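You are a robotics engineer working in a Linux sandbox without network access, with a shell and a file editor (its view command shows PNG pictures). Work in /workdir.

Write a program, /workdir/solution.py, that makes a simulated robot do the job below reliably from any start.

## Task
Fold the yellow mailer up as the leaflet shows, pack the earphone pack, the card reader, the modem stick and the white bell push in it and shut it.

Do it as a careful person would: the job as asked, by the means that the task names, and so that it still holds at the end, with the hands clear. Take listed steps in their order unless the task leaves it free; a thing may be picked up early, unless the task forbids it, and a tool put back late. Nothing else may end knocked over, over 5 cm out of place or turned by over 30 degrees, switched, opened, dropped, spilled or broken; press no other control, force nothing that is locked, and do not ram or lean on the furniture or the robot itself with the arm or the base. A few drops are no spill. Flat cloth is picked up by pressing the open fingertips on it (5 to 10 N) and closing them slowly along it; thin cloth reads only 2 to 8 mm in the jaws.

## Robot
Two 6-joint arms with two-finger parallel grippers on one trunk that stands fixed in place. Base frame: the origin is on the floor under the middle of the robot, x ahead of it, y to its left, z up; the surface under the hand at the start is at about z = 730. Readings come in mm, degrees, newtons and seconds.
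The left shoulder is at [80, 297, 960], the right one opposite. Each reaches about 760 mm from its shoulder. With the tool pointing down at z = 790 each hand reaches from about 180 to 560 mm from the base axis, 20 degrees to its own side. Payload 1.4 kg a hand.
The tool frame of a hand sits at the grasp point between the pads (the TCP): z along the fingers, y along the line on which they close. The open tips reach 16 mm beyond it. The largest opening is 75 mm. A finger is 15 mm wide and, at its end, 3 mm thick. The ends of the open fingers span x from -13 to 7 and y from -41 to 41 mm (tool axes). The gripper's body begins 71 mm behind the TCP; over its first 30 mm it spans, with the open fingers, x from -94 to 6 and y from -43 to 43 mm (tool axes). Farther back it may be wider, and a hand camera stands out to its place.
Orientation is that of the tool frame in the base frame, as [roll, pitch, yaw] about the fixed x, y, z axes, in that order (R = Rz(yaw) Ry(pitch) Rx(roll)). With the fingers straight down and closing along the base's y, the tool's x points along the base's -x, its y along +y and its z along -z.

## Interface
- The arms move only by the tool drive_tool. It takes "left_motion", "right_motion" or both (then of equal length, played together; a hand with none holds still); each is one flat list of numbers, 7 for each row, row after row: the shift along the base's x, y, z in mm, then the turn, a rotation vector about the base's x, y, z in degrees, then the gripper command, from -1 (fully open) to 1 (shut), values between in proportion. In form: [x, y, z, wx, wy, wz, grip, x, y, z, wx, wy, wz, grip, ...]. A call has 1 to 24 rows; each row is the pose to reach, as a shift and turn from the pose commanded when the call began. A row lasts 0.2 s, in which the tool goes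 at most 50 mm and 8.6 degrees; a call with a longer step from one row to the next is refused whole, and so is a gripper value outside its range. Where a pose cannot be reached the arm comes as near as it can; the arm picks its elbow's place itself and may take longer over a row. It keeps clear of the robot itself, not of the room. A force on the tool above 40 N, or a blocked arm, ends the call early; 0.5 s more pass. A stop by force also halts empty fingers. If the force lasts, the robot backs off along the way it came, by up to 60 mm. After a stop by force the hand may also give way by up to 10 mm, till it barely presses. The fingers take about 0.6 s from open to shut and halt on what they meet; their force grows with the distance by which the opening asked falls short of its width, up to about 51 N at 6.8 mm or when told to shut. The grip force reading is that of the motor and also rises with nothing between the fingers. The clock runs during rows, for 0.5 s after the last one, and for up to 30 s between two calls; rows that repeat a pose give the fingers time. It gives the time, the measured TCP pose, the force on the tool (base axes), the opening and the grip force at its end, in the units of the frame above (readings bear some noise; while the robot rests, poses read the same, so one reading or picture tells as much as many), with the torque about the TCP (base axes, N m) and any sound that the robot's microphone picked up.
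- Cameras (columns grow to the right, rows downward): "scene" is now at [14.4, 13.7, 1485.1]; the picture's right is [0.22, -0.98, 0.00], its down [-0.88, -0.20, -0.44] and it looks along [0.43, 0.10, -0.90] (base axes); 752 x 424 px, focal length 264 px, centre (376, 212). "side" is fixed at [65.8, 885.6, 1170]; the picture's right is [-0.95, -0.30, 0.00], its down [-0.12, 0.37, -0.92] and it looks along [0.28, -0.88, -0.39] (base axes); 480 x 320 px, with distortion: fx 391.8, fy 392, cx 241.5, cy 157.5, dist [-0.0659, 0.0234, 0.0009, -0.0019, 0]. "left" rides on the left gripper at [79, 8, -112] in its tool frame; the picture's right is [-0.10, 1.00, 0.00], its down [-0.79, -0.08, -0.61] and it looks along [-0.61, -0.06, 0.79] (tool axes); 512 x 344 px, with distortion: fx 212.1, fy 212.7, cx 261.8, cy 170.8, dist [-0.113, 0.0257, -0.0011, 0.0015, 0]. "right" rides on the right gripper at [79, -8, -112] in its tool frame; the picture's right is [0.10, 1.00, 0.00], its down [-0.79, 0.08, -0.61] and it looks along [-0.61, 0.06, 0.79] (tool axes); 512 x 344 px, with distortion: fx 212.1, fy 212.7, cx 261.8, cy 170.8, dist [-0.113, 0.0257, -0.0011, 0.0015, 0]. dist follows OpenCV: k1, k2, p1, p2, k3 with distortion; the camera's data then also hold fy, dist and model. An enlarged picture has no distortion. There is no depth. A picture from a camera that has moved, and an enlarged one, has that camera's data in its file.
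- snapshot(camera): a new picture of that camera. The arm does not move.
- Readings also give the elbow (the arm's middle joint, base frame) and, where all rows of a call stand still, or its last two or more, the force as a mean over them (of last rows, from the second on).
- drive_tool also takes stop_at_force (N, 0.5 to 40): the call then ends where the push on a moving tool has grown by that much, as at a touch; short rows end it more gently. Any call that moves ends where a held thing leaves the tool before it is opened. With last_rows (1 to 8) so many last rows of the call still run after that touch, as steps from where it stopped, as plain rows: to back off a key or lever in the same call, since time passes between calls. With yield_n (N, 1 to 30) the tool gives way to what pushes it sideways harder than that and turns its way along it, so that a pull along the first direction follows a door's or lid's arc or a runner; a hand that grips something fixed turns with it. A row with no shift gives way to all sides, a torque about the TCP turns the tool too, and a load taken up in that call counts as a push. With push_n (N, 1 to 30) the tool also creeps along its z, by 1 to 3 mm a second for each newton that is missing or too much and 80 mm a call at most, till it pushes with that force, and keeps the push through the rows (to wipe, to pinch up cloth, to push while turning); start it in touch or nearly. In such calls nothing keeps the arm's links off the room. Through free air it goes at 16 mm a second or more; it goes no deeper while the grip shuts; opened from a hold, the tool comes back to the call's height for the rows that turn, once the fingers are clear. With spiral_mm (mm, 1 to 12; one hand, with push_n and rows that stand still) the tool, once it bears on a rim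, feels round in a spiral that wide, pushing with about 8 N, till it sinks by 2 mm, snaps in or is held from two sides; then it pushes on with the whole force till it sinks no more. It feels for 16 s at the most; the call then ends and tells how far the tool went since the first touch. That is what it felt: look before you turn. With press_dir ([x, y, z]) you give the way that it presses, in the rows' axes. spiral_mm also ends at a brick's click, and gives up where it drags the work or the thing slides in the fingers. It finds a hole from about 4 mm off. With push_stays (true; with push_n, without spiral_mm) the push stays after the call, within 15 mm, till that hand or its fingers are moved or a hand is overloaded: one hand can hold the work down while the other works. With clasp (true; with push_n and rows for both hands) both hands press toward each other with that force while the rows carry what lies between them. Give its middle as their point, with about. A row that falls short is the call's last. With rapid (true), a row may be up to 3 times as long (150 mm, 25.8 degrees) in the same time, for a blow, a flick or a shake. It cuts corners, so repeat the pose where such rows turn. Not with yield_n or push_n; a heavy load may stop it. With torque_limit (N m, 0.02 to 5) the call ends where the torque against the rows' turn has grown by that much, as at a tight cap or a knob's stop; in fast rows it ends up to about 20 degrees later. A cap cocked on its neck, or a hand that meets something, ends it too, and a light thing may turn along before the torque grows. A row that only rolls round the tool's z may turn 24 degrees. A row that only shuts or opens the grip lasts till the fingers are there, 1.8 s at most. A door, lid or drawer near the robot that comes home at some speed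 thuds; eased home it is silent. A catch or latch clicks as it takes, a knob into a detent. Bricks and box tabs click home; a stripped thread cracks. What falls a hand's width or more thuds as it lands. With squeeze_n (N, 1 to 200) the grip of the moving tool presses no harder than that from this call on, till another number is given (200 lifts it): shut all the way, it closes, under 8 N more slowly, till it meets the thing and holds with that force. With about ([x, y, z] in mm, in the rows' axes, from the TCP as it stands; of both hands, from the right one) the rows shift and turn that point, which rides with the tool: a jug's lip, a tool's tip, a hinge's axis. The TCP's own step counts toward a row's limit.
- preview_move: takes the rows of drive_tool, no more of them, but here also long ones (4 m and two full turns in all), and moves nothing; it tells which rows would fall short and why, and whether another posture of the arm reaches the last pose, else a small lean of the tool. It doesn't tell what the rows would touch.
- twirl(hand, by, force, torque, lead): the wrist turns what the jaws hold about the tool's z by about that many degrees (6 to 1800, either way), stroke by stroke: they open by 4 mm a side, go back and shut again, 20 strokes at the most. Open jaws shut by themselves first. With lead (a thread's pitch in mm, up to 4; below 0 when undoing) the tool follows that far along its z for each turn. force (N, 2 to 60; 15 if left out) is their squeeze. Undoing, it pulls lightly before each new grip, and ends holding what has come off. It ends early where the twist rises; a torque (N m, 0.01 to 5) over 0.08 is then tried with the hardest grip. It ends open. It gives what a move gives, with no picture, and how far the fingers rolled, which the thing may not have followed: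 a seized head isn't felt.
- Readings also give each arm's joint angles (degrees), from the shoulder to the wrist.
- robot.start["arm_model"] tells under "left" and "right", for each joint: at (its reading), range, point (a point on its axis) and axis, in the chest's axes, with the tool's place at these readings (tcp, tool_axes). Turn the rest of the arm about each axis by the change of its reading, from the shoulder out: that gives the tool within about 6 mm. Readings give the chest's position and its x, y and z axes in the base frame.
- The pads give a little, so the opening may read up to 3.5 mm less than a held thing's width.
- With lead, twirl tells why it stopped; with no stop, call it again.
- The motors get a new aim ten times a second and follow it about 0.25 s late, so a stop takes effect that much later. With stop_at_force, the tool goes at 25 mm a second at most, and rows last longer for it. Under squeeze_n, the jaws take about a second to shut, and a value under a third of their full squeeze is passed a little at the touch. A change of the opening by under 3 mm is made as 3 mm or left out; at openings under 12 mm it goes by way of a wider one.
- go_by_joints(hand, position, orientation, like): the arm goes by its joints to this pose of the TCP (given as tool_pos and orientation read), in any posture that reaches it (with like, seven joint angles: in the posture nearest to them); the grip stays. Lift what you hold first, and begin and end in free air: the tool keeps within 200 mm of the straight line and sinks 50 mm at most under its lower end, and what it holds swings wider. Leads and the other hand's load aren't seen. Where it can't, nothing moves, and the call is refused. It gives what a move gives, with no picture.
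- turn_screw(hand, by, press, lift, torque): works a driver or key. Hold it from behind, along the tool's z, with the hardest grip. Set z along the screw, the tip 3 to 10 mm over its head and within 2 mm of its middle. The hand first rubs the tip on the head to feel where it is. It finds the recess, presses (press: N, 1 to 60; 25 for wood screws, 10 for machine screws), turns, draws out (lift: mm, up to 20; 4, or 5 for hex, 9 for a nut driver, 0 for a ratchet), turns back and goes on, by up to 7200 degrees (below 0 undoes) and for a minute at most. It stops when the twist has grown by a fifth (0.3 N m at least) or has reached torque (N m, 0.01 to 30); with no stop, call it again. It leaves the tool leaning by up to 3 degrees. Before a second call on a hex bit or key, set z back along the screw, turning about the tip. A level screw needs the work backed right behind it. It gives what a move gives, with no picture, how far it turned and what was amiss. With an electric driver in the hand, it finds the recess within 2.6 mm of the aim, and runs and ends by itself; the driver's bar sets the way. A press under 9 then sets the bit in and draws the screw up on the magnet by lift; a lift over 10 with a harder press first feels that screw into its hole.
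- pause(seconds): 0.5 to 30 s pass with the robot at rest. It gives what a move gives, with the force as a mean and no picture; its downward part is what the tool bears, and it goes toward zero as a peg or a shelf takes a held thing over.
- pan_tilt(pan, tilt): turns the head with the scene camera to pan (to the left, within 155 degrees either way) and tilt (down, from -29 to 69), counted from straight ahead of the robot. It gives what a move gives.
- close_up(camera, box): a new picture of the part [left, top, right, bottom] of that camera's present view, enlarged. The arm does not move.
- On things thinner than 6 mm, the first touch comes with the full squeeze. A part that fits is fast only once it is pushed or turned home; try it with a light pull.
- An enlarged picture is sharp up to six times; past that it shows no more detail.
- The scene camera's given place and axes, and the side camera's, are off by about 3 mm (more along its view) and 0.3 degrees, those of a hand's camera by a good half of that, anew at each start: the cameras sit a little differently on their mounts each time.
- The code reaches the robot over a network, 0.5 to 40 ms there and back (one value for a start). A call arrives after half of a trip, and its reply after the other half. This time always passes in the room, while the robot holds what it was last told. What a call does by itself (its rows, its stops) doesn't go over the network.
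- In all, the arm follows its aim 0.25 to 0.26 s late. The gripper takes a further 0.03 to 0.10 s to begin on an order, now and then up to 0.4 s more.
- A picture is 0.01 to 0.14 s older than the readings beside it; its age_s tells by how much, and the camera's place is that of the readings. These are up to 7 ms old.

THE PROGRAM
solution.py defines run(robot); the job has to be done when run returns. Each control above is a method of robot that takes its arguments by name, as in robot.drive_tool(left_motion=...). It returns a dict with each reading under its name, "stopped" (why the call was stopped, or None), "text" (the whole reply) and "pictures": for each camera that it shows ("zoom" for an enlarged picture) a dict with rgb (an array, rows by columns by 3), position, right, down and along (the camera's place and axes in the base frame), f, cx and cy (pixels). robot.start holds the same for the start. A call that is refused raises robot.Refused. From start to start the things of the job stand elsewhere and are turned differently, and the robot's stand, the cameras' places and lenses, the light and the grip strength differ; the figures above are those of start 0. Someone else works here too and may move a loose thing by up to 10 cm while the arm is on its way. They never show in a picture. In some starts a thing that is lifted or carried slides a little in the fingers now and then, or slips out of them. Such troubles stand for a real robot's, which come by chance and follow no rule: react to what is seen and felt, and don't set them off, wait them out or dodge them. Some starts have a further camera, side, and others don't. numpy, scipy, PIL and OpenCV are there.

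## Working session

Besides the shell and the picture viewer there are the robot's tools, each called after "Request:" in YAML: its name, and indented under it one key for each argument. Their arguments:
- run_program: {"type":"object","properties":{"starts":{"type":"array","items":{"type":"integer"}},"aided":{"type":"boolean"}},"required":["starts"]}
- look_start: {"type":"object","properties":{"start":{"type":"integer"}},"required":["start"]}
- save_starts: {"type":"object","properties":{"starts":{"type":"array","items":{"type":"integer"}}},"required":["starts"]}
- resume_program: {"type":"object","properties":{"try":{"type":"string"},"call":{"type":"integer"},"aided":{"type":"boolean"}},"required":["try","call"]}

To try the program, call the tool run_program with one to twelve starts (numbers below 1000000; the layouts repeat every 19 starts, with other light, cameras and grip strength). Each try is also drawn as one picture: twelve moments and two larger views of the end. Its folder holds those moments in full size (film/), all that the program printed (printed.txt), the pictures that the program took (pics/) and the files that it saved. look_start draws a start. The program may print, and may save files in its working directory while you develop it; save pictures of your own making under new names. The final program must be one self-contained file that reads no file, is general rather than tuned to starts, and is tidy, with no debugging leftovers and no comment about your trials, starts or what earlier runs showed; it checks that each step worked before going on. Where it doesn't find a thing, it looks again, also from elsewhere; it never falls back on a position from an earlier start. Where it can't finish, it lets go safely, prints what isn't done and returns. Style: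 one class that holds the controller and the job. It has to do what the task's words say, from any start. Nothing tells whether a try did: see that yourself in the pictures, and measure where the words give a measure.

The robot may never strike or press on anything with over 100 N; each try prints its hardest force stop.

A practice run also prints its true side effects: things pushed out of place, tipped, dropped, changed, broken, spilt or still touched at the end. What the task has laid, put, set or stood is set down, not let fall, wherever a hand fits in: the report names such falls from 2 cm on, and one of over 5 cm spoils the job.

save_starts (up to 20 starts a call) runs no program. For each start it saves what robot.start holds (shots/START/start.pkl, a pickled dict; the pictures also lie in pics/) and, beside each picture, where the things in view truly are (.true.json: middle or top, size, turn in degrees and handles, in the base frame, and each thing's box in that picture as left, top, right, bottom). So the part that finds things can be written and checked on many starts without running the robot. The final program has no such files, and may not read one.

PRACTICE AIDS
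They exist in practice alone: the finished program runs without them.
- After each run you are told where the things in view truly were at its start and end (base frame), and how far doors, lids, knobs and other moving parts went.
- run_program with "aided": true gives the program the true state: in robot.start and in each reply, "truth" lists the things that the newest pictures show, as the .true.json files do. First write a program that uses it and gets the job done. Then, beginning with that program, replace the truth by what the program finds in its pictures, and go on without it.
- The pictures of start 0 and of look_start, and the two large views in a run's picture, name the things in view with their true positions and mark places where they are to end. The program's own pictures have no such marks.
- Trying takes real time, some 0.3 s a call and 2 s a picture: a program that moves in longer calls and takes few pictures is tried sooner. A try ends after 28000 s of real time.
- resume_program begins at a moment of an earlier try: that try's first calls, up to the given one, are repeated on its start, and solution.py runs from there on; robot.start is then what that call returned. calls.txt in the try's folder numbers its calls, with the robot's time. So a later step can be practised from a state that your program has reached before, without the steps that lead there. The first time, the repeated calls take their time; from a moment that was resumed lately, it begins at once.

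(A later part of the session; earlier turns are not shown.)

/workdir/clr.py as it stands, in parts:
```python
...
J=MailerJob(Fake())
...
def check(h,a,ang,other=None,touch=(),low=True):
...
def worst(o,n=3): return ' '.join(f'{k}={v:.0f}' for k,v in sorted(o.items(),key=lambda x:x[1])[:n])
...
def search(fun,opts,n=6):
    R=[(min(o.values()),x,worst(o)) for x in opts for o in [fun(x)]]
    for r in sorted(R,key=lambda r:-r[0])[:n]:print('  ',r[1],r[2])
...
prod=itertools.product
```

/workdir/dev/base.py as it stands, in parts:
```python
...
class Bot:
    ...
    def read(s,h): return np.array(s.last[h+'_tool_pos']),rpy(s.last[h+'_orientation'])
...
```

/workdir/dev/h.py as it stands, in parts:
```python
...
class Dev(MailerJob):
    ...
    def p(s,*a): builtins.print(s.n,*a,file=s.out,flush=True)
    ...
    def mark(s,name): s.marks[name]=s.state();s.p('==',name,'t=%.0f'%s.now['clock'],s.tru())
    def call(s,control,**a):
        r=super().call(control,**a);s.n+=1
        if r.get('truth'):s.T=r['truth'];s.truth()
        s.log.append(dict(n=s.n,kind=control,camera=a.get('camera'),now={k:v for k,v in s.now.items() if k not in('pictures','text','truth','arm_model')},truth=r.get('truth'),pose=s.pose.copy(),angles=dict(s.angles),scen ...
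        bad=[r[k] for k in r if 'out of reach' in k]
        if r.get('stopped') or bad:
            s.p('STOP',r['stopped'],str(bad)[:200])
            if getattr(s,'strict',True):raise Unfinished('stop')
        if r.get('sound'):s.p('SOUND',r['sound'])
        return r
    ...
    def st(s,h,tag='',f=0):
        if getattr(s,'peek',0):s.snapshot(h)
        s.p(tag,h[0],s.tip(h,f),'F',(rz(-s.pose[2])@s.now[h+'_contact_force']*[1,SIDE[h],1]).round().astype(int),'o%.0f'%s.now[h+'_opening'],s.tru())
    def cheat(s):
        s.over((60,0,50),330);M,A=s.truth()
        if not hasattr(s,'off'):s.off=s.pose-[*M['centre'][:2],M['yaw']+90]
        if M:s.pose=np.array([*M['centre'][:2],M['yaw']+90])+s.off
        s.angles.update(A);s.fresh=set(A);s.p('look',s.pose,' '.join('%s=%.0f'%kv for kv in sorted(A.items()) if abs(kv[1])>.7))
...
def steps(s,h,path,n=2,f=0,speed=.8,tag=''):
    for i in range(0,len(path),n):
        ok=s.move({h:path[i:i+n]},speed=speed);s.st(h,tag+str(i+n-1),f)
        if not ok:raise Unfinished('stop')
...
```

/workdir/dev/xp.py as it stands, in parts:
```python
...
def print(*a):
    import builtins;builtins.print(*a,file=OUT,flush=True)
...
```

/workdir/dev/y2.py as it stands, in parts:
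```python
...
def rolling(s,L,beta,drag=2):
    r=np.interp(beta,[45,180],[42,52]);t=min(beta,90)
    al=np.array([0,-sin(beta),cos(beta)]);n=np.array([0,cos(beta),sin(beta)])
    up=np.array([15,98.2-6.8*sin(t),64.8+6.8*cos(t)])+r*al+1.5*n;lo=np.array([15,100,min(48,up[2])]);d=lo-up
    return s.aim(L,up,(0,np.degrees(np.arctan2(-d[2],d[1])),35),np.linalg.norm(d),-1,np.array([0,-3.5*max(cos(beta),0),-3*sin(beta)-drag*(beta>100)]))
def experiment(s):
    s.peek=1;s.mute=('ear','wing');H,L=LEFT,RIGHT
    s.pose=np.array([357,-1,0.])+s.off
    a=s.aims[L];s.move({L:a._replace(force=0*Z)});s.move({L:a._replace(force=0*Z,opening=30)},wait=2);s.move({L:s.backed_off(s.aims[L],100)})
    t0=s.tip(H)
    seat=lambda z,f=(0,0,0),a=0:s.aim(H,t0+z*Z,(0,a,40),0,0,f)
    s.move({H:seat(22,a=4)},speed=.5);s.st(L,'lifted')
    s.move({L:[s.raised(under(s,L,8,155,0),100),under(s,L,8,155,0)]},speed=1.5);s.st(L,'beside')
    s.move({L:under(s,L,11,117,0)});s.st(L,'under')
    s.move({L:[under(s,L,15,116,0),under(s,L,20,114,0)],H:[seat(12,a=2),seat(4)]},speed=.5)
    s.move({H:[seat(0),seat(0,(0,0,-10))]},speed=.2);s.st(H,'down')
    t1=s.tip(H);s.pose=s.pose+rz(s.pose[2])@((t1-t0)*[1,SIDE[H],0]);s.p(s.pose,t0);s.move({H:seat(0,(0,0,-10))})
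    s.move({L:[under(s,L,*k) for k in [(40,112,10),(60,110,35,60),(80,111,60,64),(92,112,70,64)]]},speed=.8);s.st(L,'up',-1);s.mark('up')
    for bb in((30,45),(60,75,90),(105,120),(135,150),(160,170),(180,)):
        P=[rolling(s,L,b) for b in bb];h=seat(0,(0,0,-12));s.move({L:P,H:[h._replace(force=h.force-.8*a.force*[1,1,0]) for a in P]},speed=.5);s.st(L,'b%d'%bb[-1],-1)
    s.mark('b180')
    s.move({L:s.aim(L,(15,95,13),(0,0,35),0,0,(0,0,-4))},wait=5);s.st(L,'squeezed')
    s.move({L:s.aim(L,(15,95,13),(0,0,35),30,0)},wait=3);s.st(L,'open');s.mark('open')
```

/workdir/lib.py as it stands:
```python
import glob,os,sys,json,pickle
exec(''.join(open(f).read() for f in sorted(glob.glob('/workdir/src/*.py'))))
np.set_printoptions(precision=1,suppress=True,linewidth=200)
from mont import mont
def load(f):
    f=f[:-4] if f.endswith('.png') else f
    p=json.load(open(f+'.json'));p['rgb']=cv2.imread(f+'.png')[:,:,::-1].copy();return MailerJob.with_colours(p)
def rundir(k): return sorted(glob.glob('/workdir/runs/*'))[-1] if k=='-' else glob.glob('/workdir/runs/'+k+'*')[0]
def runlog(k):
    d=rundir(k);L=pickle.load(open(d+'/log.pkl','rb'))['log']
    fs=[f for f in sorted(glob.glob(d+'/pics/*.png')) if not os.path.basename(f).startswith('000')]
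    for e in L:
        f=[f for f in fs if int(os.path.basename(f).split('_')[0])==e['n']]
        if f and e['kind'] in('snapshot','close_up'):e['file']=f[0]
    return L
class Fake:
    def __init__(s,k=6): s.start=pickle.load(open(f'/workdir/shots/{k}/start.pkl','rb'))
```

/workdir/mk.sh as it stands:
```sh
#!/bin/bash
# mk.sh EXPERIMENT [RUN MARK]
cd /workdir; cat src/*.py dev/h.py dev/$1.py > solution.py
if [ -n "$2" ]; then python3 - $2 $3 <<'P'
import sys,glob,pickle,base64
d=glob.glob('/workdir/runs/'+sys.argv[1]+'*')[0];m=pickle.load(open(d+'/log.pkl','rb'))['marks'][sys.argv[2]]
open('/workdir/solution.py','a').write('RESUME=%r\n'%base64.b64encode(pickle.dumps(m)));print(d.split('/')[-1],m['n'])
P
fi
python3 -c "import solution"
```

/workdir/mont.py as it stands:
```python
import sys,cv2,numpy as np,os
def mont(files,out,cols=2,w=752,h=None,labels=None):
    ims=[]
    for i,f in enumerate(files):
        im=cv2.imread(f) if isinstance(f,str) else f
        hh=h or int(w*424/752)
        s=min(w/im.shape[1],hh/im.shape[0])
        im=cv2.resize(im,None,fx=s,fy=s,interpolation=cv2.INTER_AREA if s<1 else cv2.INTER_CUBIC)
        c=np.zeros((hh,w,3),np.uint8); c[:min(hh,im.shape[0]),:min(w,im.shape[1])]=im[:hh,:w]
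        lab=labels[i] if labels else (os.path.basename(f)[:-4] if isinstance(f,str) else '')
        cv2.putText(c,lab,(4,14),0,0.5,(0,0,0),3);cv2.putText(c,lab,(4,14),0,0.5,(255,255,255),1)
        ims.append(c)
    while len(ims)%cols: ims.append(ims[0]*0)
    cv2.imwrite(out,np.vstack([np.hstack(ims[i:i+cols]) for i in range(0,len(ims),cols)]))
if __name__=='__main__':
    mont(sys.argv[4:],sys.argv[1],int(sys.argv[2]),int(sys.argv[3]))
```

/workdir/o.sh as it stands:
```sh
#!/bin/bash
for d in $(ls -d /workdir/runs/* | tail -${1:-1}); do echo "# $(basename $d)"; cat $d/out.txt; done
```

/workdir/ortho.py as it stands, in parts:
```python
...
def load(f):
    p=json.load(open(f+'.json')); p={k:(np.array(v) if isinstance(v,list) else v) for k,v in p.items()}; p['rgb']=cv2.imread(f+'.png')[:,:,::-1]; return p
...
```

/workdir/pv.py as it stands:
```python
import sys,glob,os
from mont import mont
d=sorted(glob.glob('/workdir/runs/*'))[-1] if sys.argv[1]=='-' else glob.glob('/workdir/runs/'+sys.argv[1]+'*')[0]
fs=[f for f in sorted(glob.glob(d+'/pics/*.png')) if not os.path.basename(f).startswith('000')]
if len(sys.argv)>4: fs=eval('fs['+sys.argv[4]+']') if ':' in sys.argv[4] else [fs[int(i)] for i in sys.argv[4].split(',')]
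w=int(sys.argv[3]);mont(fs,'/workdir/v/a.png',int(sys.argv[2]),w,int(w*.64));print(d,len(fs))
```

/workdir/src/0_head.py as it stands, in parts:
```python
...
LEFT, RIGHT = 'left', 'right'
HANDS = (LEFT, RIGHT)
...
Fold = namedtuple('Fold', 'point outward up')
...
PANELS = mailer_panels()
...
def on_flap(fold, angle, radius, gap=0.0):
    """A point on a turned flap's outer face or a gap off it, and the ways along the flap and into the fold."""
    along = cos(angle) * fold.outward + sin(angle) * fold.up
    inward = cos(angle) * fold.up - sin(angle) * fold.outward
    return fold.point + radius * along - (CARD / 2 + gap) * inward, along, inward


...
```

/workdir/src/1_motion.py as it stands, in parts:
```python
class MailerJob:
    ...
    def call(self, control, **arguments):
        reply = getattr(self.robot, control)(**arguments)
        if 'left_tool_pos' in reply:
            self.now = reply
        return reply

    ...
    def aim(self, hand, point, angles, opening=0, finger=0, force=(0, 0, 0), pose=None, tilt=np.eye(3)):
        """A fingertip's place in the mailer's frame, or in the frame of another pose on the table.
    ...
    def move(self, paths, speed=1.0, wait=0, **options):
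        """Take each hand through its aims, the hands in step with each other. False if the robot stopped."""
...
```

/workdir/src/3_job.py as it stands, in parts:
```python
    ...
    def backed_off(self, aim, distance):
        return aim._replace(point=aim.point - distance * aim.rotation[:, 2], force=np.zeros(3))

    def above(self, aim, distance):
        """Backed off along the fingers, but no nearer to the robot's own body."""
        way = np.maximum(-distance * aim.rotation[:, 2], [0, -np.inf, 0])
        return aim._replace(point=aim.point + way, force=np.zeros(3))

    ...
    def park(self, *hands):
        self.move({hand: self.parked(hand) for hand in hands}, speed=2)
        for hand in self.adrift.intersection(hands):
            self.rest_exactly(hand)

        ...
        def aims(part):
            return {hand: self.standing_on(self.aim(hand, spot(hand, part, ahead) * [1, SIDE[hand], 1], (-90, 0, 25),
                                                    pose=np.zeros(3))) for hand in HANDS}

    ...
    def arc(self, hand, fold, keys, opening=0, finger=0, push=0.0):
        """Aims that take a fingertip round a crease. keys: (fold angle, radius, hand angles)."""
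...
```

```bash
cd /workdir && tail -2 runs/046_start6/calls.txt | cut -c1-300; grep -il click runs/046_start6/*.txt; python3 -c "
import pickle
L=pickle.load(open('runs/046_start6/log.pkl','rb'))['log']
print(set(k for e in L if 'now' in e for k in e['now']))
print([(e['n'],e['now']['right_grasp_force'],e['now']['right_opening']) for e in L[-10:]])
"
python3 - <<'E'
import re
t=open('/workdir/dev/y2.py').read()
t=t[:t.index('def experiment')]+'''def experiment(s):
    s.peek=1;s.mute=('ear','wing');H,L=LEFT,RIGHT;s.strict=False
    h=s.aims[H]._replace(force=-10*Z)
    for bb in((30,45,60,75,90,105,120,135,150),(160,170,180)):
        P=[rolling(s,L,b) for b in bb];s.move({L:P,H:[h._replace(force=h.force-.8*a.force*[1,1,0]) for a in P]},speed=.5);s.p(s.now['text'][:0],[k for k in s.now if 'left' not in k and 'right' not in k]);s.st(L,'b%d'%bb[-1],-1)
    s.mark('b180')
    A=lambda o,f,z=13:s.aim(L,(15,95,z),(0,0,35),o,0,(0,0,-f))
    for f in(4,10,16):
        s.move({L:A(10,f)},speed=.3,wait=3);s.p([k for k in s.now if 'left' not in k and 'right' not in k]);s.st(L,'press%d'%f)
    s.move({L:A(0,16)},wait=5);s.p(s.now['text']);s.st(L,'squeezed')
    s.move({L:A(0,0,20)},wait=2);s.move({L:A(30,0,20)},wait=3);s.st(L,'open');s.mark('open')
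    s.move({L:s.backed_off(s.aims[L],70)});s.st(L,'out')
'''
open('/workdir/dev/y3.py','w').write(t)
E
./mk.sh y3 046 up
```

```text
190 302.4 s snapshot
191 303.8 s drive_tool
{'right_elbow', 'left_tool_pos', 'stopped', 'right_joint angles', 'left_grasp_force', 'right_orientation', 'right_grasp_force', 'left_opening', 'left_contact_force', 'left_moment', 'stopped in row 1 (right hand)', "left joints allow a turn about the tool's z of", 'left_elbow', "right joints allow a turn about the tool's z of", 'right_opening', 'right_moment', 'clock', 'right_contact_force', 'left_mean force', 'chest position', 'left_orientation', 'head pan, tilt', 'right_tool_pos', 'chest axes', 'left_joint angles', 'right_mean force'}
[(182, 0.0, 63.6), (183, 0.3, 57.6), (184, 0.3, 57.6), (185, 0.0, 51.9), (186, 0.0, 51.9), (187, 1.2, 34.8), (188, 1.2, 34.8), (189, 16.1, 18.6), (190, 16.1, 18.6), (191, 0.8, 10.5)]
046_start6 180
```

Request:
resume_program:
  try: "046_start6"
  call: 180
  aided: true

```text
start 6: the program ran to its end; ended at 313 s after 18 calls; force stops 0; side effects: spares box left side is still touched; spares box left inner is still touched; picture: runs/047_start6/film.png
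truly, at the start (base frame, mm): yellow mailer middle [389.0, -10.0, 731.0], turned -91.0 degrees; earphone pack middle [549.0, -370.0, 738.0], turned 3.0 degrees; yellow mailer inside top [393.0, -11.0, 733.0], turned -91.0 degrees; card reader middle [543.0, -234.0, 738.0], turned -74.0 degrees; modem stick middle [475.0, 277.0, 738.0], turned 90.0 degrees; white bell push middle [624.0, 239.0, 739.0], turned 139.0 degrees; yellow mailer right wall top middle [384.0, -175.0, 731.0], turned to 0.0 degrees (shut 90.0, open 0.0); yellow mailer right inner wall middle [384.0, -210.0, 731.0], turned to 0.0 degrees (shut 90.0, open 0.0); yellow mailer right outer wall middle [385.0, -140.0, 731.0], turned to 0.0 degrees (shut 90.0, open 0.0); yellow mailer right front ear middle [294.0, -130.0, 731.0], turned to -0.0 degrees (shut 90.0, open 0.0); yellow mailer right back ear middle [477.0, -135.0, 731.0], turned to 0.0 degrees (shut 90.0, open 0.0); yellow mailer front wall middle [296.0, -8.0, 731.0], turned to 0.0 degrees (shut 90.0, open 0.0); yellow mailer back wall middle [482.0, -13.0, 731.0], turned to -0.0 degrees (shut 90.0, open 0.0); yellow mailer right lid wing middle [571.0, -126.0, 731.0], turned to 0.0 degrees (shut 90.0, open 0.0); yellow mailer lid middle [573.0, -15.0, 731.0], turned to -0.0 degrees (shut 90.0, open 0.0); yellow mailer left front ear middle [300.0, 114.0, 731.0], turned to -0.0 degrees (shut 90.0, open 0.0)
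truly, at the end (base frame, mm): yellow mailer middle [356.0, 1.0, 733.0], turned -90.0 degrees; earphone pack middle [549.0, -370.0, 738.0], turned 3.0 degrees; yellow mailer inside top [360.0, 1.0, 734.0], turned -90.0 degrees; card reader middle [543.0, -234.0, 738.0], turned -74.0 degrees; modem stick middle [475.0, 277.0, 738.0], turned 90.0 degrees; white bell push middle [624.0, 239.0, 739.0], turned 139.0 degrees; yellow mailer left outer wall middle [356.0, 99.0, 764.0], turned to 90.4 degrees (shut 90.0, open 0.0); yellow mailer left inner wall middle [356.0, 93.0, 767.0], turned to 119.4 degrees (shut 90.0, open 0.0); yellow mailer right wall top middle [356.0, -94.0, 797.0], turned to 82.7 degrees (shut 90.0, open 0.0); yellow mailer left wall top middle [356.0, 96.0, 797.0], turned to 60.2 degrees (shut 90.0, open 0.0); yellow mailer right front ear middle [322.0, -94.0, 764.0], turned to 89.5 degrees (shut 90.0, open 0.0); yellow mailer left front ear middle [321.0, 96.0, 763.0], turned to 90.0 degrees (shut 90.0, open 0.0); yellow mailer right inner wall middle [356.0, -90.0, 766.0], turned to 96.6 degrees (shut 90.0, open 0.0); yellow mailer right outer wall middle [356.0, -97.0, 765.0], turned to 89.6 degrees (shut 90.0, open 0.0); yellow mailer right back ear middle [390.0, -94.0, 764.0], turned to 89.5 degrees (shut 90.0, open 0.0); yellow mailer left lid wing middle [417.0, 112.0, 855.0], turned to 1.0 degrees (shut 90.0, open 0.0)
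truly, parts that move: yellow mailer right wall top turns from 90 (shut) to 0 (open) degrees: 0 at the start, -0.1 to 98.9 on the way, 82.7 at the end; yellow mailer right inner wall turns from 90 (shut) to 0 (open) degrees: 0 at the start, 0 to 98.4 on the way, 96.6 at the end; yellow mailer right outer wall turns from 90 (shut) to 0 (open) degrees: 0 at the start, 0 to 90 on the way, 89.6 at the end; yellow mailer right front ear turns from 90 (shut) to 0 (open) degrees: -0 at the start, -0 to 91.9 on the way, 89.5 at the end; yellow mailer right back ear turns from 90 (shut) to 0 (open) degrees: 0 at the start, 0 to 89.7 on the way, 89.5 at the end; yellow mailer front wall turns from 90 (shut) to 0 (open) degrees: 0 at the start, 0 to 89.1 on the way, 89.1 at the end; yellow mailer back wall turns from 90 (shut) to 0 (open) degrees: -0 at the start, -0 to 89.8 on the way, 89.7 at the end; yellow mailer right lid wing turns from 90 (shut) to 0 (open) degrees: 0 at the start, 0 to 0.5 on the way, 0.4 at the end
```

```bash
cd /workdir && ./o.sh
```

```text
# 047_start6
182  ['stopped', 'text', 'clock', 'chest position', 'chest axes', 'head pan, tilt', 'truth', 'pictures']
183 b150 r [12.8 64.4 18.9] F [-2 -1  7] o35 M[355, 2, 731],0,t0 ba=90 fr=89 lin=119 lou=90 lto=61 rin=54 rou=90 rto=99
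184 STOP stopped in row 3 (right hand): the held thing left the tool; the commanded pose is now the measured one []
184  ['stopped', 'text', 'clock', 'chest position', 'chest axes', 'head pan, tilt', 'heard', 'truth', 'pictures']
185 b180 r [15.6 85.9 17.2] F [1 0 2] o10 M[358, 3, 733],0,t1 ba=90 lin=119 lou=90 lto=60 rin=98 rou=90 rto=81
185 == b180 t=302 M[358, 3, 733],0,t1 ba=90 lin=119 lou=90 lto=60 rin=98 rou=90 rto=81
186 ['stopped', 'text', 'clock', 'chest position', 'chest axes', 'head pan, tilt', 'truth', 'pictures']
187 press4 r [10.3 93.9  8.4] F [ 0 -3  3] o10 M[356, 3, 732],0,t0 ba=90 lin=119 lou=90 lto=60 rin=98 rou=90 rto=82
188 ['stopped', 'text', 'clock', 'chest position', 'chest axes', 'head pan, tilt', 'truth', 'pictures']
189 press10 r [ 8.9 93.9  6.6] F [-1 -2 11] o10 M[356, 3, 732],0,t0 ba=90 lin=119 lou=90 lto=60 rin=98 rou=90 rto=82
190 ['stopped', 'text', 'clock', 'chest position', 'chest axes', 'head pan, tilt', 'truth', 'pictures']
191 press16 r [ 8.1 93.9  5.2] F [-3  1 22] o10 M[356, 3, 732],0,t0 ba=90 lin=119 lou=90 lto=60 rin=98 rou=90 rto=82
192 clock: 308.7
left_tool_pos: [368.3, 100.6, 760.0]
left_orientation: [179.2, 39.0, -179.6]
left_contact_force: [0.8, -0.2, -0.1]
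left_mean force: [-0.04, -0.48, -0.19]
left_moment: [0.07, 0.03, 0.02]
left_opening: 8.7
left_grasp_force: 15.4
left_joint angles: [40.4, 27.3, 0.0, 134.6, -12.9, 115.0, 34.1]
left_elbow: [166.9, 208.0, 1195.1]
right_tool_pos: [346.2, -86.5, 750.5]
right_orientation: [176.7, 34.6, 178.0]
right_contact_force: [-3.9, -0.8, 21.2]
right_mean force: [-4.26, -1.28, 21.59]
right_moment: [-0.16, 0.29, 0.05]
right_opening: 8.7
right_grasp_force: 58.2
right_joint angles: [42.1, 27.7, 0.0, 135.3, -11.6, 110.7, 37.8]
right_elbow: [166.0, -204.0, 1194.1]
right joints allow a turn about the tool's z of: [80.0, -140.0]
chest position: [-0.0, 0.0, 960.1]
chest axes: [[1.0, 0.0, 0.0003], [0.0, 1.0, -0.0001], [-0.0003, 0.0001, 1.0]]
head pan, tilt: [-0.1, 61.9]
193 squeezed r [ 8.1 93.9  5.2] F [-4  1 21] o9 M[356, 3, 732],0,t0 ba=90 lin=119 lou=90 lto=60 rin=98 rou=90 rto=83
196 open r [16.6 94.2 20.7] F [-1 -1 -2] o30 M[356, 1, 733],0,t1 ba=90 lin=119 lou=90 lto=60 rin=97 rou=90 rto=83
196 == open t=311 M[356, 1, 733],0,t1 ba=90 lin=119 lou=90 lto=60 rin=97 rou=90 rto=83
197 STOP None ["row 3 (row 3: the arm would meet the robot's body; short by 18.0 mm and 0.0 degrees)"]
198 out r [-15.5  96.8  61. ] F [ 4 -2 -4] o30 M[356, 1, 733],0,t1 lin=119 lou=90 lto=60 rin=97 rou=90 rto=83
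198 end t=313 real=54
```

```bash
cd /workdir && sed -i "s/if r.get('sound'):s.p('SOUND',r\['sound'\])/if r.get('heard'):s.p('HEARD',r['heard'])/" dev/h.py && python3 -c "
import pickle,glob
for f in sorted(glob.glob('runs/0[234]*/log.pkl')):
    L=pickle.load(open(f,'rb'))
    L=L['log'] if isinstance(L,dict) else L
    for e in L:
        if 'now' in e and 'heard' in e['now']:print(f[5:15],e['n'],e['now']['clock'],e['now']['heard'])
"
```

```text
047_start6 184 301.9 click, click
047_start6 185 301.9 click, click
```

```bash
cd /workdir && cat > dev/y4.py <<'E'
def experiment(s):
    s.peek=1;s.mute=('ear','wing');L,H=LEFT,RIGHT;s.strict=False
    s.move({H:s.aim(H,(15,95,20),(0,0,35),0,0,(0,0,-5))},wait=5)
    A=lambda o,f,z=11,b=42:s.aim(L,(25,96,z),(0,0,b),o,0,(0,0,-f))
    s.move({L:A(0,0,22)});s.move({L:A(18,0,22)},wait=3);s.st(L,'open')
    for f in(4,12,20):
        s.move({L:A(18,f)},speed=.3,wait=3);s.st(L,'press%d'%f)
    for q in(4,7,12):
        s.move({L:A(0,20)},wait=10,squeeze_n=q);s.st(L,'sq%d g%.0f'%(q,s.now['left_grasp_force']))
    s.move({L:A(0,0,16)},wait=2);s.move({L:A(30,0,16)},wait=3,squeeze_n=200);s.st(L,'open');s.mark('open')
E
./mk.sh y4 047 open
```

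```text
047_start6 196
```

Request:
resume_program:
  try: "047_start6"
  call: 196
  aided: true

```text
start 6: the program ran to its end; ended at 333 s after 19 calls; force stops 0; side effects: spares box right side is still touched; spares box right inner is still touched; spares box left inner is still touched; picture: runs/048_start6/film.png
truly, at the start (base frame, mm): yellow mailer middle [389.0, -10.0, 731.0], turned -91.0 degrees; earphone pack middle [549.0, -370.0, 738.0], turned 3.0 degrees; yellow mailer inside top [393.0, -11.0, 733.0], turned -91.0 degrees; card reader middle [543.0, -234.0, 738.0], turned -74.0 degrees; modem stick middle [475.0, 277.0, 738.0], turned 90.0 degrees; white bell push middle [624.0, 239.0, 739.0], turned 139.0 degrees; yellow mailer right wall top middle [384.0, -175.0, 731.0], turned to 0.0 degrees (shut 90.0, open 0.0); yellow mailer right inner wall middle [384.0, -210.0, 731.0], turned to 0.0 degrees (shut 90.0, open 0.0); yellow mailer right outer wall middle [385.0, -140.0, 731.0], turned to 0.0 degrees (shut 90.0, open 0.0); yellow mailer right front ear middle [294.0, -130.0, 731.0], turned to -0.0 degrees (shut 90.0, open 0.0); yellow mailer right back ear middle [477.0, -135.0, 731.0], turned to 0.0 degrees (shut 90.0, open 0.0); yellow mailer front wall middle [296.0, -8.0, 731.0], turned to 0.0 degrees (shut 90.0, open 0.0); yellow mailer back wall middle [482.0, -13.0, 731.0], turned to -0.0 degrees (shut 90.0, open 0.0); yellow mailer right lid wing middle [571.0, -126.0, 731.0], turned to 0.0 degrees (shut 90.0, open 0.0); yellow mailer lid middle [573.0, -15.0, 731.0], turned to -0.0 degrees (shut 90.0, open 0.0); yellow mailer left front ear middle [300.0, 114.0, 731.0], turned to -0.0 degrees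 (shut 90.0, open 0.0)
truly, at the end (base frame, mm): yellow mailer middle [357.0, 0.0, 732.0], turned -91.0 degrees; earphone pack middle [549.0, -370.0, 738.0], turned 3.0 degrees; yellow mailer inside top [361.0, 0.0, 733.0], turned -91.0 degrees; card reader middle [543.0, -234.0, 738.0], turned -74.0 degrees; modem stick middle [475.0, 277.0, 738.0], turned 90.0 degrees; white bell push middle [624.0, 239.0, 739.0], turned 139.0 degrees; yellow mailer right outer wall middle [356.0, -99.0, 763.0], turned to 89.7 degrees (shut 90.0, open 0.0); yellow mailer right inner wall middle [356.0, -92.0, 764.0], turned to 97.0 degrees (shut 90.0, open 0.0); yellow mailer left outer wall middle [359.0, 99.0, 763.0], turned to 89.3 degrees (shut 90.0, open 0.0); yellow mailer left inner wall middle [359.0, 86.0, 767.0], turned to 105.3 degrees (shut 90.0, open 0.0); yellow mailer right front ear middle [322.0, -95.0, 762.0], turned to 89.5 degrees (shut 90.0, open 0.0); yellow mailer right wall top middle [356.0, -95.0, 795.0], turned to 83.5 degrees (shut 90.0, open 0.0); yellow mailer left wall top middle [359.0, 96.0, 796.0], turned to 62.9 degrees (shut 90.0, open 0.0); yellow mailer left front ear middle [324.0, 95.0, 762.0], turned to 89.5 degrees (shut 90.0, open 0.0); yellow mailer back wall middle [419.0, -1.0, 763.0], turned to 89.7 degrees (shut 90.0, open 0.0); yellow mailer left lid wing middle [419.0, 109.0, 855.0], turned to 1.0 degrees (shut 90.0, open 0.0)
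truly, parts that move: yellow mailer right wall top turns from 90 (shut) to 0 (open) degrees: 0 at the start, 0 to 98.9 on the way, 83.5 at the end; yellow mailer right inner wall turns from 90 (shut) to 0 (open) degrees: 0 at the start, 0 to 98.4 on the way, 97 at the end; yellow mailer right outer wall turns from 90 (shut) to 0 (open) degrees: 0 at the start, 0 to 90 on the way, 89.7 at the end; yellow mailer right front ear turns from 90 (shut) to 0 (open) degrees: -0 at the start, -0 to 91.9 on the way, 89.5 at the end; yellow mailer right back ear turns from 90 (shut) to 0 (open) degrees: 0 at the start, 0 to 89.7 on the way, 89.5 at the end; yellow mailer front wall turns from 90 (shut) to 0 (open) degrees: 0 at the start, 0 to 0 on the way, 0 at the end; yellow mailer back wall turns from 90 (shut) to 0 (open) degrees: -0 at the start, -0 to 89.7 on the way, 89.7 at the end; yellow mailer right lid wing turns from 90 (shut) to 0 (open) degrees: 0 at the start, 0 to 0 on the way, 0 at the end
```

```bash
cd /workdir && ./o.sh
```

```text
# 048_start6
200 open l [23.7 90.9 22.3] F [-3  0  3] o18 M[357, 0, 732],-1,t0 ba=90 lin=115 lou=90 lto=54 rin=97 rou=90 rto=83
202 press4 l [22.2 91.6 13.3] F [-2  1 13] o18 M[357, 0, 731],-1,t0 ba=90 lin=99 lou=90 lto=73 rin=97 rou=90 rto=83
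204 press12 l [21.1 91.7 12.5] F [-2  3 21] o18 M[357, 0, 731],-1,t0 ba=90 lin=98 lou=90 lto=73 rin=97 rou=90 rto=83
206 press20 l [16.1 94.6  7.1] F [-2  3 29] o18 M[357, 0, 731],-1,t0 ba=90 lin=98 lou=90 lto=74 rin=97 rou=90 rto=83
208 sq4 g6 l [16.6 94.6  7.3] F [-2  3 29] o17 M[357, 0, 731],-1,t0 ba=90 lin=99 lou=90 lto=73 rin=97 rou=90 rto=83
210 sq7 g6 l [16.6 94.6  7.3] F [-2  3 29] o17 M[357, 0, 731],-1,t0 ba=90 lin=99 lou=90 lto=73 rin=97 rou=90 rto=83
212 sq12 g9 l [16.5 94.8  7.2] F [-2  3 30] o17 M[357, 0, 731],-1,t0 ba=90 lin=100 lou=90 lto=72 rin=97 rou=90 rto=83
215 open l [24.4 93.5 15. ] F [ 0 -1 -2] o30 M[357, 0, 732],-1,t0 ba=90 lin=105 lou=89 lto=63 rin=97 rou=90 rto=84
215 == open t=333 M[357, 0, 732],-1,t0 ba=90 lin=105 lou=89 lto=63 rin=97 rou=90 rto=84
215 end t=333 real=55
```

```bash
cd /workdir && cat > dev/y4.py <<'E'
def experiment(s):
    s.peek=1;s.mute=('ear',);L,H=LEFT,RIGHT;s.strict=False
    s.move({H:s.aim(H,(15,95,20),(0,0,35),0,0,(0,0,-5))},wait=5)
    A=lambda o,f,z=11,b=42:s.aim(L,(25,96,z),(0,0,b),o,0,(0,0,-f))
    s.move({L:A(0,0,22)})
    for f in(4,10,16):
        s.move({L:A(18,0,18)},wait=3)
        s.move({L:A(18,f)},speed=.3,wait=3);s.st(L,'press%d'%f)
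        s.move({L:A(0,f)},wait=6);heard=s.now.get('heard');s.st(L,'sq')
        if heard:break
    s.move({h:s.aim(h,(25,95,25),(0,0,30),0) for h in HANDS},wait=2);s.move({h:s.aim(h,(25,95,25),(0,0,30),30) for h in HANDS},wait=3);s.st(L,'open')
    s.move({h:s.aim(h,(0,95,110),(0,0,30),30) for h in HANDS});s.park(*HANDS);s.cheat();s.mark('box')
E
./mk.sh y4 047 open
```

```text
047_start6 196
```

Request:
resume_program:
  try: "047_start6"
  call: 196
  aided: true

```text
start 6: the program ran to its end; ended at 337 s after 25 calls; force stops 0; side effects: none; picture: runs/049_start6/film.png
truly, at the start (base frame, mm): yellow mailer middle [389.0, -10.0, 731.0], turned -91.0 degrees; earphone pack middle [549.0, -370.0, 738.0], turned 3.0 degrees; yellow mailer inside top [393.0, -11.0, 733.0], turned -91.0 degrees; card reader middle [543.0, -234.0, 738.0], turned -74.0 degrees; modem stick middle [475.0, 277.0, 738.0], turned 90.0 degrees; white bell push middle [624.0, 239.0, 739.0], turned 139.0 degrees; yellow mailer right wall top middle [384.0, -175.0, 731.0], turned to 0.0 degrees (shut 90.0, open 0.0); yellow mailer right inner wall middle [384.0, -210.0, 731.0], turned to 0.0 degrees (shut 90.0, open 0.0); yellow mailer right outer wall middle [385.0, -140.0, 731.0], turned to 0.0 degrees (shut 90.0, open 0.0); yellow mailer right front ear middle [294.0, -130.0, 731.0], turned to -0.0 degrees (shut 90.0, open 0.0); yellow mailer right back ear middle [477.0, -135.0, 731.0], turned to 0.0 degrees (shut 90.0, open 0.0); yellow mailer front wall middle [296.0, -8.0, 731.0], turned to 0.0 degrees (shut 90.0, open 0.0); yellow mailer back wall middle [482.0, -13.0, 731.0], turned to -0.0 degrees (shut 90.0, open 0.0); yellow mailer right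 lid wing middle [571.0, -126.0, 731.0], turned to 0.0 degrees (shut 90.0, open 0.0); yellow mailer lid middle [573.0, -15.0, 731.0], turned to -0.0 degrees (shut 90.0, open 0.0); yellow mailer left front ear middle [300.0, 114.0, 731.0], turned to -0.0 degrees (shut 90.0, open 0.0)
truly, at the end (base frame, mm): yellow mailer middle [365.0, 1.0, 731.0], turned -91.0 degrees; earphone pack middle [549.0, -370.0, 738.0], turned 3.0 degrees; yellow mailer inside top [369.0, 1.0, 733.0], turned -91.0 degrees; card reader middle [543.0, -234.0, 738.0], turned -74.0 degrees; modem stick middle [475.0, 277.0, 738.0], turned 90.0 degrees; white bell push middle [624.0, 239.0, 739.0], turned 139.0 degrees; yellow mailer right lid wing middle [425.0, -111.0, 855.0], turned to 0.4 degrees (shut 90.0, open 0.0); yellow mailer left lid wing middle [429.0, 110.0, 855.0], turned to -0.4 degrees (shut 90.0, open 0.0); yellow mailer right wall top middle [363.0, -95.0, 795.0], turned to 83.4 degrees (shut 90.0, open 0.0); yellow mailer left wall top middle [366.0, 96.0, 795.0], turned to 88.7 degrees (shut 90.0, open 0.0); yellow mailer right outer wall middle [363.0, -98.0, 763.0], turned to 89.6 degrees (shut 90.0, open 0.0); yellow mailer left front ear middle [332.0, 96.0, 762.0], turned to 89.5 degrees (shut 90.0, open 0.0); yellow mailer left outer wall middle [366.0, 99.0, 763.0], turned to 89.6 degrees (shut 90.0, open 0.0); yellow mailer right inner wall middle [363.0, -91.0, 764.0], turned to 95.9 degrees (shut 90.0, open 0.0); yellow mailer left inner wall middle [366.0, 92.0, 764.0], turned to 90.7 degrees (shut 90.0, open 0.0); yellow mailer left back ear middle [401.0, 95.0, 762.0], turned to 89.5 degrees (shut 90.0, open 0.0)
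truly, parts that move: yellow mailer right wall top turns from 90 (shut) to 0 (open) degrees: 0 at the start, 0 to 83.6 on the way, 83.4 at the end; yellow mailer right inner wall turns from 90 (shut) to 0 (open) degrees: 0 at the start, 0 to 97 on the way, 95.9 at the end; yellow mailer right outer wall turns from 90 (shut) to 0 (open) degrees: 0 at the start, 0 to 90 on the way, 89.6 at the end; yellow mailer right front ear turns from 90 (shut) to 0 (open) degrees: -0 at the start, -0 to 89.6 on the way, 89.5 at the end; yellow mailer right back ear turns from 90 (shut) to 0 (open) degrees: 0 at the start, 0 to 0 on the way, 0 at the end; yellow mailer front wall turns from 90 (shut) to 0 (open) degrees: 0 at the start, 0 to 89 on the way, 89 at the end; yellow mailer back wall turns from 90 (shut) to 0 (open) degrees: -0 at the start, -0 to 89.7 on the way, 89.4 at the end; yellow mailer right lid wing turns from 90 (shut) to 0 (open) degrees: 0 at the start, 0 to 0.4 on the way, 0.4 at the end
```

```bash
cd /workdir && ./o.sh
```

```text
# 049_start6
201 press4 l [23.9 91.8 13.9] F [-2  1 12] o18 M[357, 0, 731],-1,t0 ba=90 lin=103 lou=90 lto=68 lwi=1 rin=97 rou=90 rto=83
203 sq l [24.3 94.8 13.7] F [-3  0 12] o9 M[357, 0, 731],-1,t0 ba=89 lin=104 lou=90 lto=77 lwi=1 rin=97 rou=90 rto=84
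205 HEARD click, click
206 press10 l [20.1 96.2 10.4] F [-3  2 20] o19 M[357, 0, 731],-1,t0 ba=89 fr=89 lin=92 lou=90 lto=88 rin=97 rou=90 rto=84
208 sq l [20.1 95.  10.5] F [-4  2 20] o9 M[357, -1, 731],-1,t0 ba=89 fr=89 lin=91 lou=90 lto=90 rin=97 rou=90 rto=84
211 press16 l [16.5 97.1  9.3] F [-3  3 27] o19 M[357, -1, 731],-1,t0 ba=89 fr=89 lin=90 lou=90 lto=89 rin=97 rou=90 rto=84
213 sq l [16.3 96.1  8.8] F [-4  3 26] o9 M[357, 0, 731],-1,t0 ba=89 fr=89 lin=90 lou=90 lto=90 rin=97 rou=90 rto=84
216 open l [22.2 94.9 22.4] F [-1 -1 -3] o31 M[365, 1, 731],-1,t0 lin=91 lou=90 lto=89 rin=96 rou=90 rto=83
221 look [366.9  -1.4  -1.6] back=89 front=89 left back ear=90 left front ear=90 left inner=91 left outer=90 left top=89 lid=1 right back ear=90 right front ear=90 right inner=96 right outer=90 right top=83
221 == box t=337 M[365, 1, 731],-1,t0 lin=91 lou=90 lto=89 rin=96 rou=90 rto=83
221 end t=337 real=63
```

```bash
cd /workdir
cat > t1.py <<'E'
from clr import *
J.pose=np.array([365.,0,0])
A={k:90 for k in PANELS if k not in('base','lid','flap') and 'wing' not in k}
def lid_fold(y):return Fold(np.array([61.5,y,64.5]),Z,-X)
def flap_fold(lid,y):return Fold(*on_flap(lid_fold(y),lid,119,-1.5))
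def wing_fold(lid,u):
    p,_,i=on_flap(lid_fold(87.7),lid,u,-1.5);return Fold(p,Y,i)
hold=J.aim(RIGHT,(61.5,70,150),(-90,0,60))
print(worst(check(RIGHT,hold,A,None,('lid','wing')),5))
for f in(0,45,90,120):
    print('flap',f);search(lambda x:check(LEFT,J.aim(LEFT,on_flap(flap_fold(0,55),f,45,3)[0],x),{**A,'flap':f},hold,('flap',)),list(prod([-90,-60],[-30,-15,0,15],[20,40,60])),3)
front=J.aim(RIGHT,(-61.5,45,37),(-90,0,20))
for w in(0,45,90,130,165):
    print('wing',w);search(lambda x:check(LEFT,J.aim(LEFT,on_flap(wing_fold(0,62),w,44,3)[0],x),{**A,'flap':65,'left wing':w},front,('wing',)),list(prod([-90,-60,-30,0],[-30,-15,0,15,30],[20,40,60,70])),3)
E
python3 t1.py
```

```text
tip/flap=-1 root/right wing=-1 root/flap=7 root/lid=15 body/right wing=29
flap 0
   (-60, -30, 20) root/flap=34 hands=40 tip/lid=40
   (-60, -15, 20) root/flap=33 jl=35 tip/lid=41
   (-60, -30, 40) root/flap=32 tip/lid=39 tip/left wing=53
flap 45
   (-90, -15, 20) root/flap=37 jl=40 tip/lid=41
   (-60, -15, 20) root/flap=36 jl=39 tip/lid=43
   (-60, -30, 20) root/flap=35 tip/lid=43 hands=45
flap 90
   (-90, -15, 20) tip/lid=40 root/flap=45 jl=48
   (-90, -30, 20) tip/lid=40 root/flap=42 tip/left wing=49
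   (-60, -30, 20) tip/lid=40 root/flap=44 hands=49
flap 120
   (-60, -30, 40) tip/lid=37 jl=42 root/flap=44
   (-90, -30, 20) tip/lid=36 tip/left wing=44 root/flap=46
   (-60, -15, 40) tip/lid=36 root/flap=40 tip/left wing=45
wing 0
   (-60, 15, 70) root/left wing=28 jl=32 tip/lid=40
   (-60, 0, 70) root/left wing=26 jl=30 tip/lid=39
   (-30, 30, 60) root/left wing=26 jl=29 tip/lid=40
wing 45
   (-90, 0, 60) jl=29 root/left wing=29 tip/lid=39
   (-90, -30, 60) root/left wing=29 jl=31 tip/lid=40
   (-60, 15, 70) jl=29 root/left wing=30 tip/lid=40
wing 90
   (-60, 30, 60) jl=33 tip/lid=33 root/left wing=35
   (-60, 15, 60) root/left wing=32 root/flap=33 tip/flap=34
   (-90, -15, 60) root/flap=31 tip/flap=31 root/left wing=33
wing 130
   (-90, -30, 70) root/flap=20 tip/flap=23 tip/lid=26
   (-60, 15, 70) root/flap=20 tip/lid=24 tip/flap=25
   (-60, -15, 70) root/flap=19 jl=19 tip/flap=23
wing 165
   (-30, 15, 70) root/flap=4 tip/lid=10 tip/flap=20
   (-60, -30, 70) root/flap=4 tip/lid=11 tip/flap=18
   (-30, 30, 70) root/flap=3 tip/lid=10 tip/flap=17
```

```bash
cd /workdir && cat > dev/z0.py <<'E'
def lid_fold(y):return Fold(np.array([61.5,y,64.5]),Z,-X)
def flap_fold(lid,y):return Fold(*on_flap(lid_fold(y),lid,119,-1.5))
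def wing_fold(lid,u):
    p,_,i=on_flap(lid_fold(87.7),lid,u,-1.5);return Fold(p,Y,i)
def pinch_front(s,R,push=12,y=20):
    g=s.aim(R,(-61.5,y,37),(-90,0,35),30);s.move({R:[s.above(g,130),s.backed_off(g,50)]},speed=2);s.move({R:g});s.move({R:g._replace(opening=0)},wait=4)
    s.move({R:g._replace(opening=0,force=-push*Z)},speed=.5)
def unpinch(s,R):
    a=s.aims[R]._replace(force=0*Z);s.move({R:a},speed=.5);s.move({R:a._replace(opening=30)},wait=2);s.move({R:s.above(s.aims[R],100)})
E
cat dev/z0.py - > dev/z1.py <<'E'
def experiment(s):
    s.peek=1;s.mute=('ear','inner','outer','top')
    L,R=LEFT,RIGHT
    g=s.aim(R,(62.5,70,140),(-90,0,70),40);s.move({R:[s.backed_off(g,140),s.backed_off(g,90)]},speed=2);s.move({R:g});s.move({R:g._replace(opening=0)},wait=4)
    s.move({R:g._replace(opening=0,force=-8*Z)},speed=.5);s.st(R,'lid held')
    p=s.arc(L,flap_fold(0,40),[(-25,45,(-90,-10,45)),(45,45,(-90,-10,40)),(102,45,(-90,-20,30))],0,0,5)
    s.move({L:[s.backed_off(p[0],110),s.backed_off(p[0],40)]},speed=2);steps(s,L,p,2)
    s.call('pause',seconds=4);s.move({L:[a._replace(force=0*Z) for a in p[:-6:-1]]},speed=.8);s.move({L:s.backed_off(s.aims[L],100)},speed=1.5);s.st(L,'flap')
    unpinch(s,R);s.park(*HANDS);s.cheat();s.mark('flap')
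    pinch_front(s,R)
    p=s.arc(L,wing_fold(0,55),[(-25,42,(-90,0,70)),(60,42,(-90,0,70)),(120,42,(-60,0,70)),(172,42,(-35,0,75))],0,0,3)
    s.move({L:[s.backed_off(p[0],110),s.backed_off(p[0],40)]},speed=2);steps(s,L,p,3)
    s.call('pause',seconds=6);s.move({L:[a._replace(force=0*Z) for a in p[:-8:-1]]},speed=.8);s.move({L:s.backed_off(s.aims[L],100)},speed=1.5);s.st(L,'wing')
    unpinch(s,R);s.park(*HANDS);s.cheat();s.mark('wing1')
E
./mk.sh z1 049 box
```

```text
049_start6 221
```

Request:
resume_program:
  try: "049_start6"
  call: 221
  aided: true

```text
start 6: the program ran to its end; ended at 398 s after 49 calls; force stops 0; side effects: none; picture: runs/050_start6/film.png
truly, at the start (base frame, mm): yellow mailer middle [389.0, -10.0, 731.0], turned -91.0 degrees; earphone pack middle [549.0, -370.0, 738.0], turned 3.0 degrees; yellow mailer inside top [393.0, -11.0, 733.0], turned -91.0 degrees; card reader middle [543.0, -234.0, 738.0], turned -74.0 degrees; modem stick middle [475.0, 277.0, 738.0], turned 90.0 degrees; white bell push middle [624.0, 239.0, 739.0], turned 139.0 degrees; yellow mailer right wall top middle [384.0, -175.0, 731.0], turned to 0.0 degrees (shut 90.0, open 0.0); yellow mailer right inner wall middle [384.0, -210.0, 731.0], turned to 0.0 degrees (shut 90.0, open 0.0); yellow mailer right outer wall middle [385.0, -140.0, 731.0], turned to 0.0 degrees (shut 90.0, open 0.0); yellow mailer right front ear middle [294.0, -130.0, 731.0], turned to -0.0 degrees (shut 90.0, open 0.0); yellow mailer right back ear middle [477.0, -135.0, 731.0], turned to 0.0 degrees (shut 90.0, open 0.0); yellow mailer front wall middle [296.0, -8.0, 731.0], turned to 0.0 degrees (shut 90.0, open 0.0); yellow mailer back wall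 middle [482.0, -13.0, 731.0], turned to -0.0 degrees (shut 90.0, open 0.0); yellow mailer right lid wing middle [571.0, -126.0, 731.0], turned to 0.0 degrees (shut 90.0, open 0.0); yellow mailer lid middle [573.0, -15.0, 731.0], turned to -0.0 degrees (shut 90.0, open 0.0); yellow mailer left front ear middle [300.0, 114.0, 731.0], turned to -0.0 degrees (shut 90.0, open 0.0)
truly, at the end (base frame, mm): yellow mailer middle [366.0, 3.0, 731.0], turned -92.0 degrees; earphone pack middle [549.0, -370.0, 738.0], turned 3.0 degrees; yellow mailer inside top [370.0, 3.0, 733.0], turned -92.0 degrees; card reader middle [543.0, -234.0, 738.0], turned -74.0 degrees; modem stick middle [475.0, 277.0, 738.0], turned 90.0 degrees; white bell push middle [624.0, 239.0, 739.0], turned 139.0 degrees; yellow mailer right lid wing middle [428.0, -109.0, 855.0], turned to 1.4 degrees (shut 90.0, open 0.0); yellow mailer left wall top middle [369.0, 98.0, 795.0], turned to 88.7 degrees (shut 90.0, open 0.0); yellow mailer right wall top middle [364.0, -92.0, 795.0], turned to 83.4 degrees (shut 90.0, open 0.0); yellow mailer left lid wing middle [411.0, 86.0, 856.0], turned to 97.4 degrees (shut 90.0, open 0.0); yellow mailer left outer wall middle [369.0, 102.0, 763.0], turned to 89.6 degrees (shut 90.0, open 0.0); yellow mailer right outer wall middle [364.0, -95.0, 763.0], turned to 89.6 degrees (shut 90.0, open 0.0); yellow mailer left inner wall middle [369.0, 94.0, 764.0], turned to 90.7 degrees (shut 90.0, open 0.0); yellow mailer right inner wall middle [364.0, -88.0, 764.0], turned to 95.9 degrees (shut 90.0, open 0.0); yellow mailer left back ear middle [404.0, 97.0, 762.0], turned to 89.5 degrees (shut 90.0, open 0.0); yellow mailer right back ear middle [398.0, -93.0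, 762.0], turned to 89.5 degrees (shut 90.0, open 0.0)
truly, parts that move: yellow mailer right wall top turns from 90 (shut) to 0 (open) degrees: 0 at the start, 0 to 83.6 on the way, 83.4 at the end; yellow mailer right inner wall turns from 90 (shut) to 0 (open) degrees: 0 at the start, 0 to 97 on the way, 95.9 at the end; yellow mailer right outer wall turns from 90 (shut) to 0 (open) degrees: 0 at the start, 0 to 90 on the way, 89.6 at the end; yellow mailer right front ear turns from 90 (shut) to 0 (open) degrees: -0 at the start, -0 to 89.6 on the way, 89.6 at the end; yellow mailer right back ear turns from 90 (shut) to 0 (open) degrees: 0 at the start, 0 to 89.6 on the way, 89.5 at the end; yellow mailer front wall turns from 90 (shut) to 0 (open) degrees: 0 at the start, 0 to 90.8 on the way, 89.6 at the end; yellow mailer back wall turns from 90 (shut) to 0 (open) degrees: -0 at the start, -0 to 91.2 on the way, 89 at the end; yellow mailer right lid wing turns from 90 (shut) to 0 (open) degrees: 0 at the start, 0 to 2.8 on the way, 1.4 at the end
```

```bash
cd /workdir && ./o.sh; python3 pv.py - 4 400 0,3,5,7,8,10,12,14
```

```text
# 050_start6
226 lid held r [ 62.2  70.6 138.1] F [-1  1 10] o2 M[366, 1, 732],-2,t0 ba=90 fr=89
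229 1 l [ 73.2  41.4 225.5] F [ 7 -2  0] o0 M[366, 2, 732],-2,t0 ba=90 fl=3 fr=89
231 3 l [ 58.5  42.3 227. ] F [ 9 -1  2] o0 M[364, 0, 732],0,t0 ba=90 fl=10 fr=89 li=1 rwi=2
233 5 l [ 48.8  42.5 224.6] F [6 2 4] o0 M[362, 0, 732],1,t0 ba=90 fl=17 li=1 rwi=3
235 7 l [ 39.8  40.5 212.9] F [7 1 7] o0 M[362, 0, 732],0,t0 ba=90 fl=34 li=1 rwi=3
237 9 l [ 46.5  36.7 197.9] F [ 3  1 10] o0 M[363, 0, 732],0,t0 ba=90 fl=44 li=1 rwi=3
241 flap l [ 17.7 104.6 290.1] F [-4  0 -5] o0 M[362, 1, 732],0,t0 ba=90 fl=23 rwi=2
246 look [365.9   0.6  -1.6] back=90 flap=23 front=89 left back ear=90 left front ear=90 left inner=91 left outer=90 left top=89 right back ear=90 right front ear=90 right inner=96 right outer=90 right top=83 right wing=1
246 == flap t=365 M[364, 3, 731],-1,t0 rwi=1
253 2 l [ 60.8 129.  118.5] F [ 6  1 -1] o0 M[366, 3, 732],-2,t0 ba=90 fr=90 lwi=6
255 5 l [ 44.5 122.1 121.4] F [ 7  5 -2] o0 M[366, 3, 733],-2,t1 ba=91 fr=91 lwi=22
257 8 l [ 20.   91.5 117.5] F [ 4  3 -2] o0 M[366, 3, 732],-2,t1 fr=90 lwi=92 li=1
259 11 l [ 29.5  59.1 118.4] F [1 1 3] o0 M[366, 3, 732],-2,t0 fr=90 lwi=134 li=-3
261 14 l [ 56.   45.6 119.8] F [-3  4  2] o0 M[366, 3, 731],-2,t0 ba=88 fl=20 fr=90 lwi=165 li=-5
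265 wing l [ -2.1 181.7 151.9] F [ 0 -2 -4] o0 M[366, 3, 732],-2,t0 ba=89 fr=90 lwi=97
270 look [367.9   0.6  -2.6] back=89 flap=20 front=90 left back ear=90 left front ear=90 left inner=91 left outer=90 left top=89 left wing=97 lid=-1 right back ear=90 right front ear=90 right inner=96 right outer=90 right top=83 right wing=1
270 == wing1 t=398 M[366, 3, 731],-2,t0 lwi=97 rwi=1
270 end t=398 real=160
/workdir/runs/050_start6 8
```

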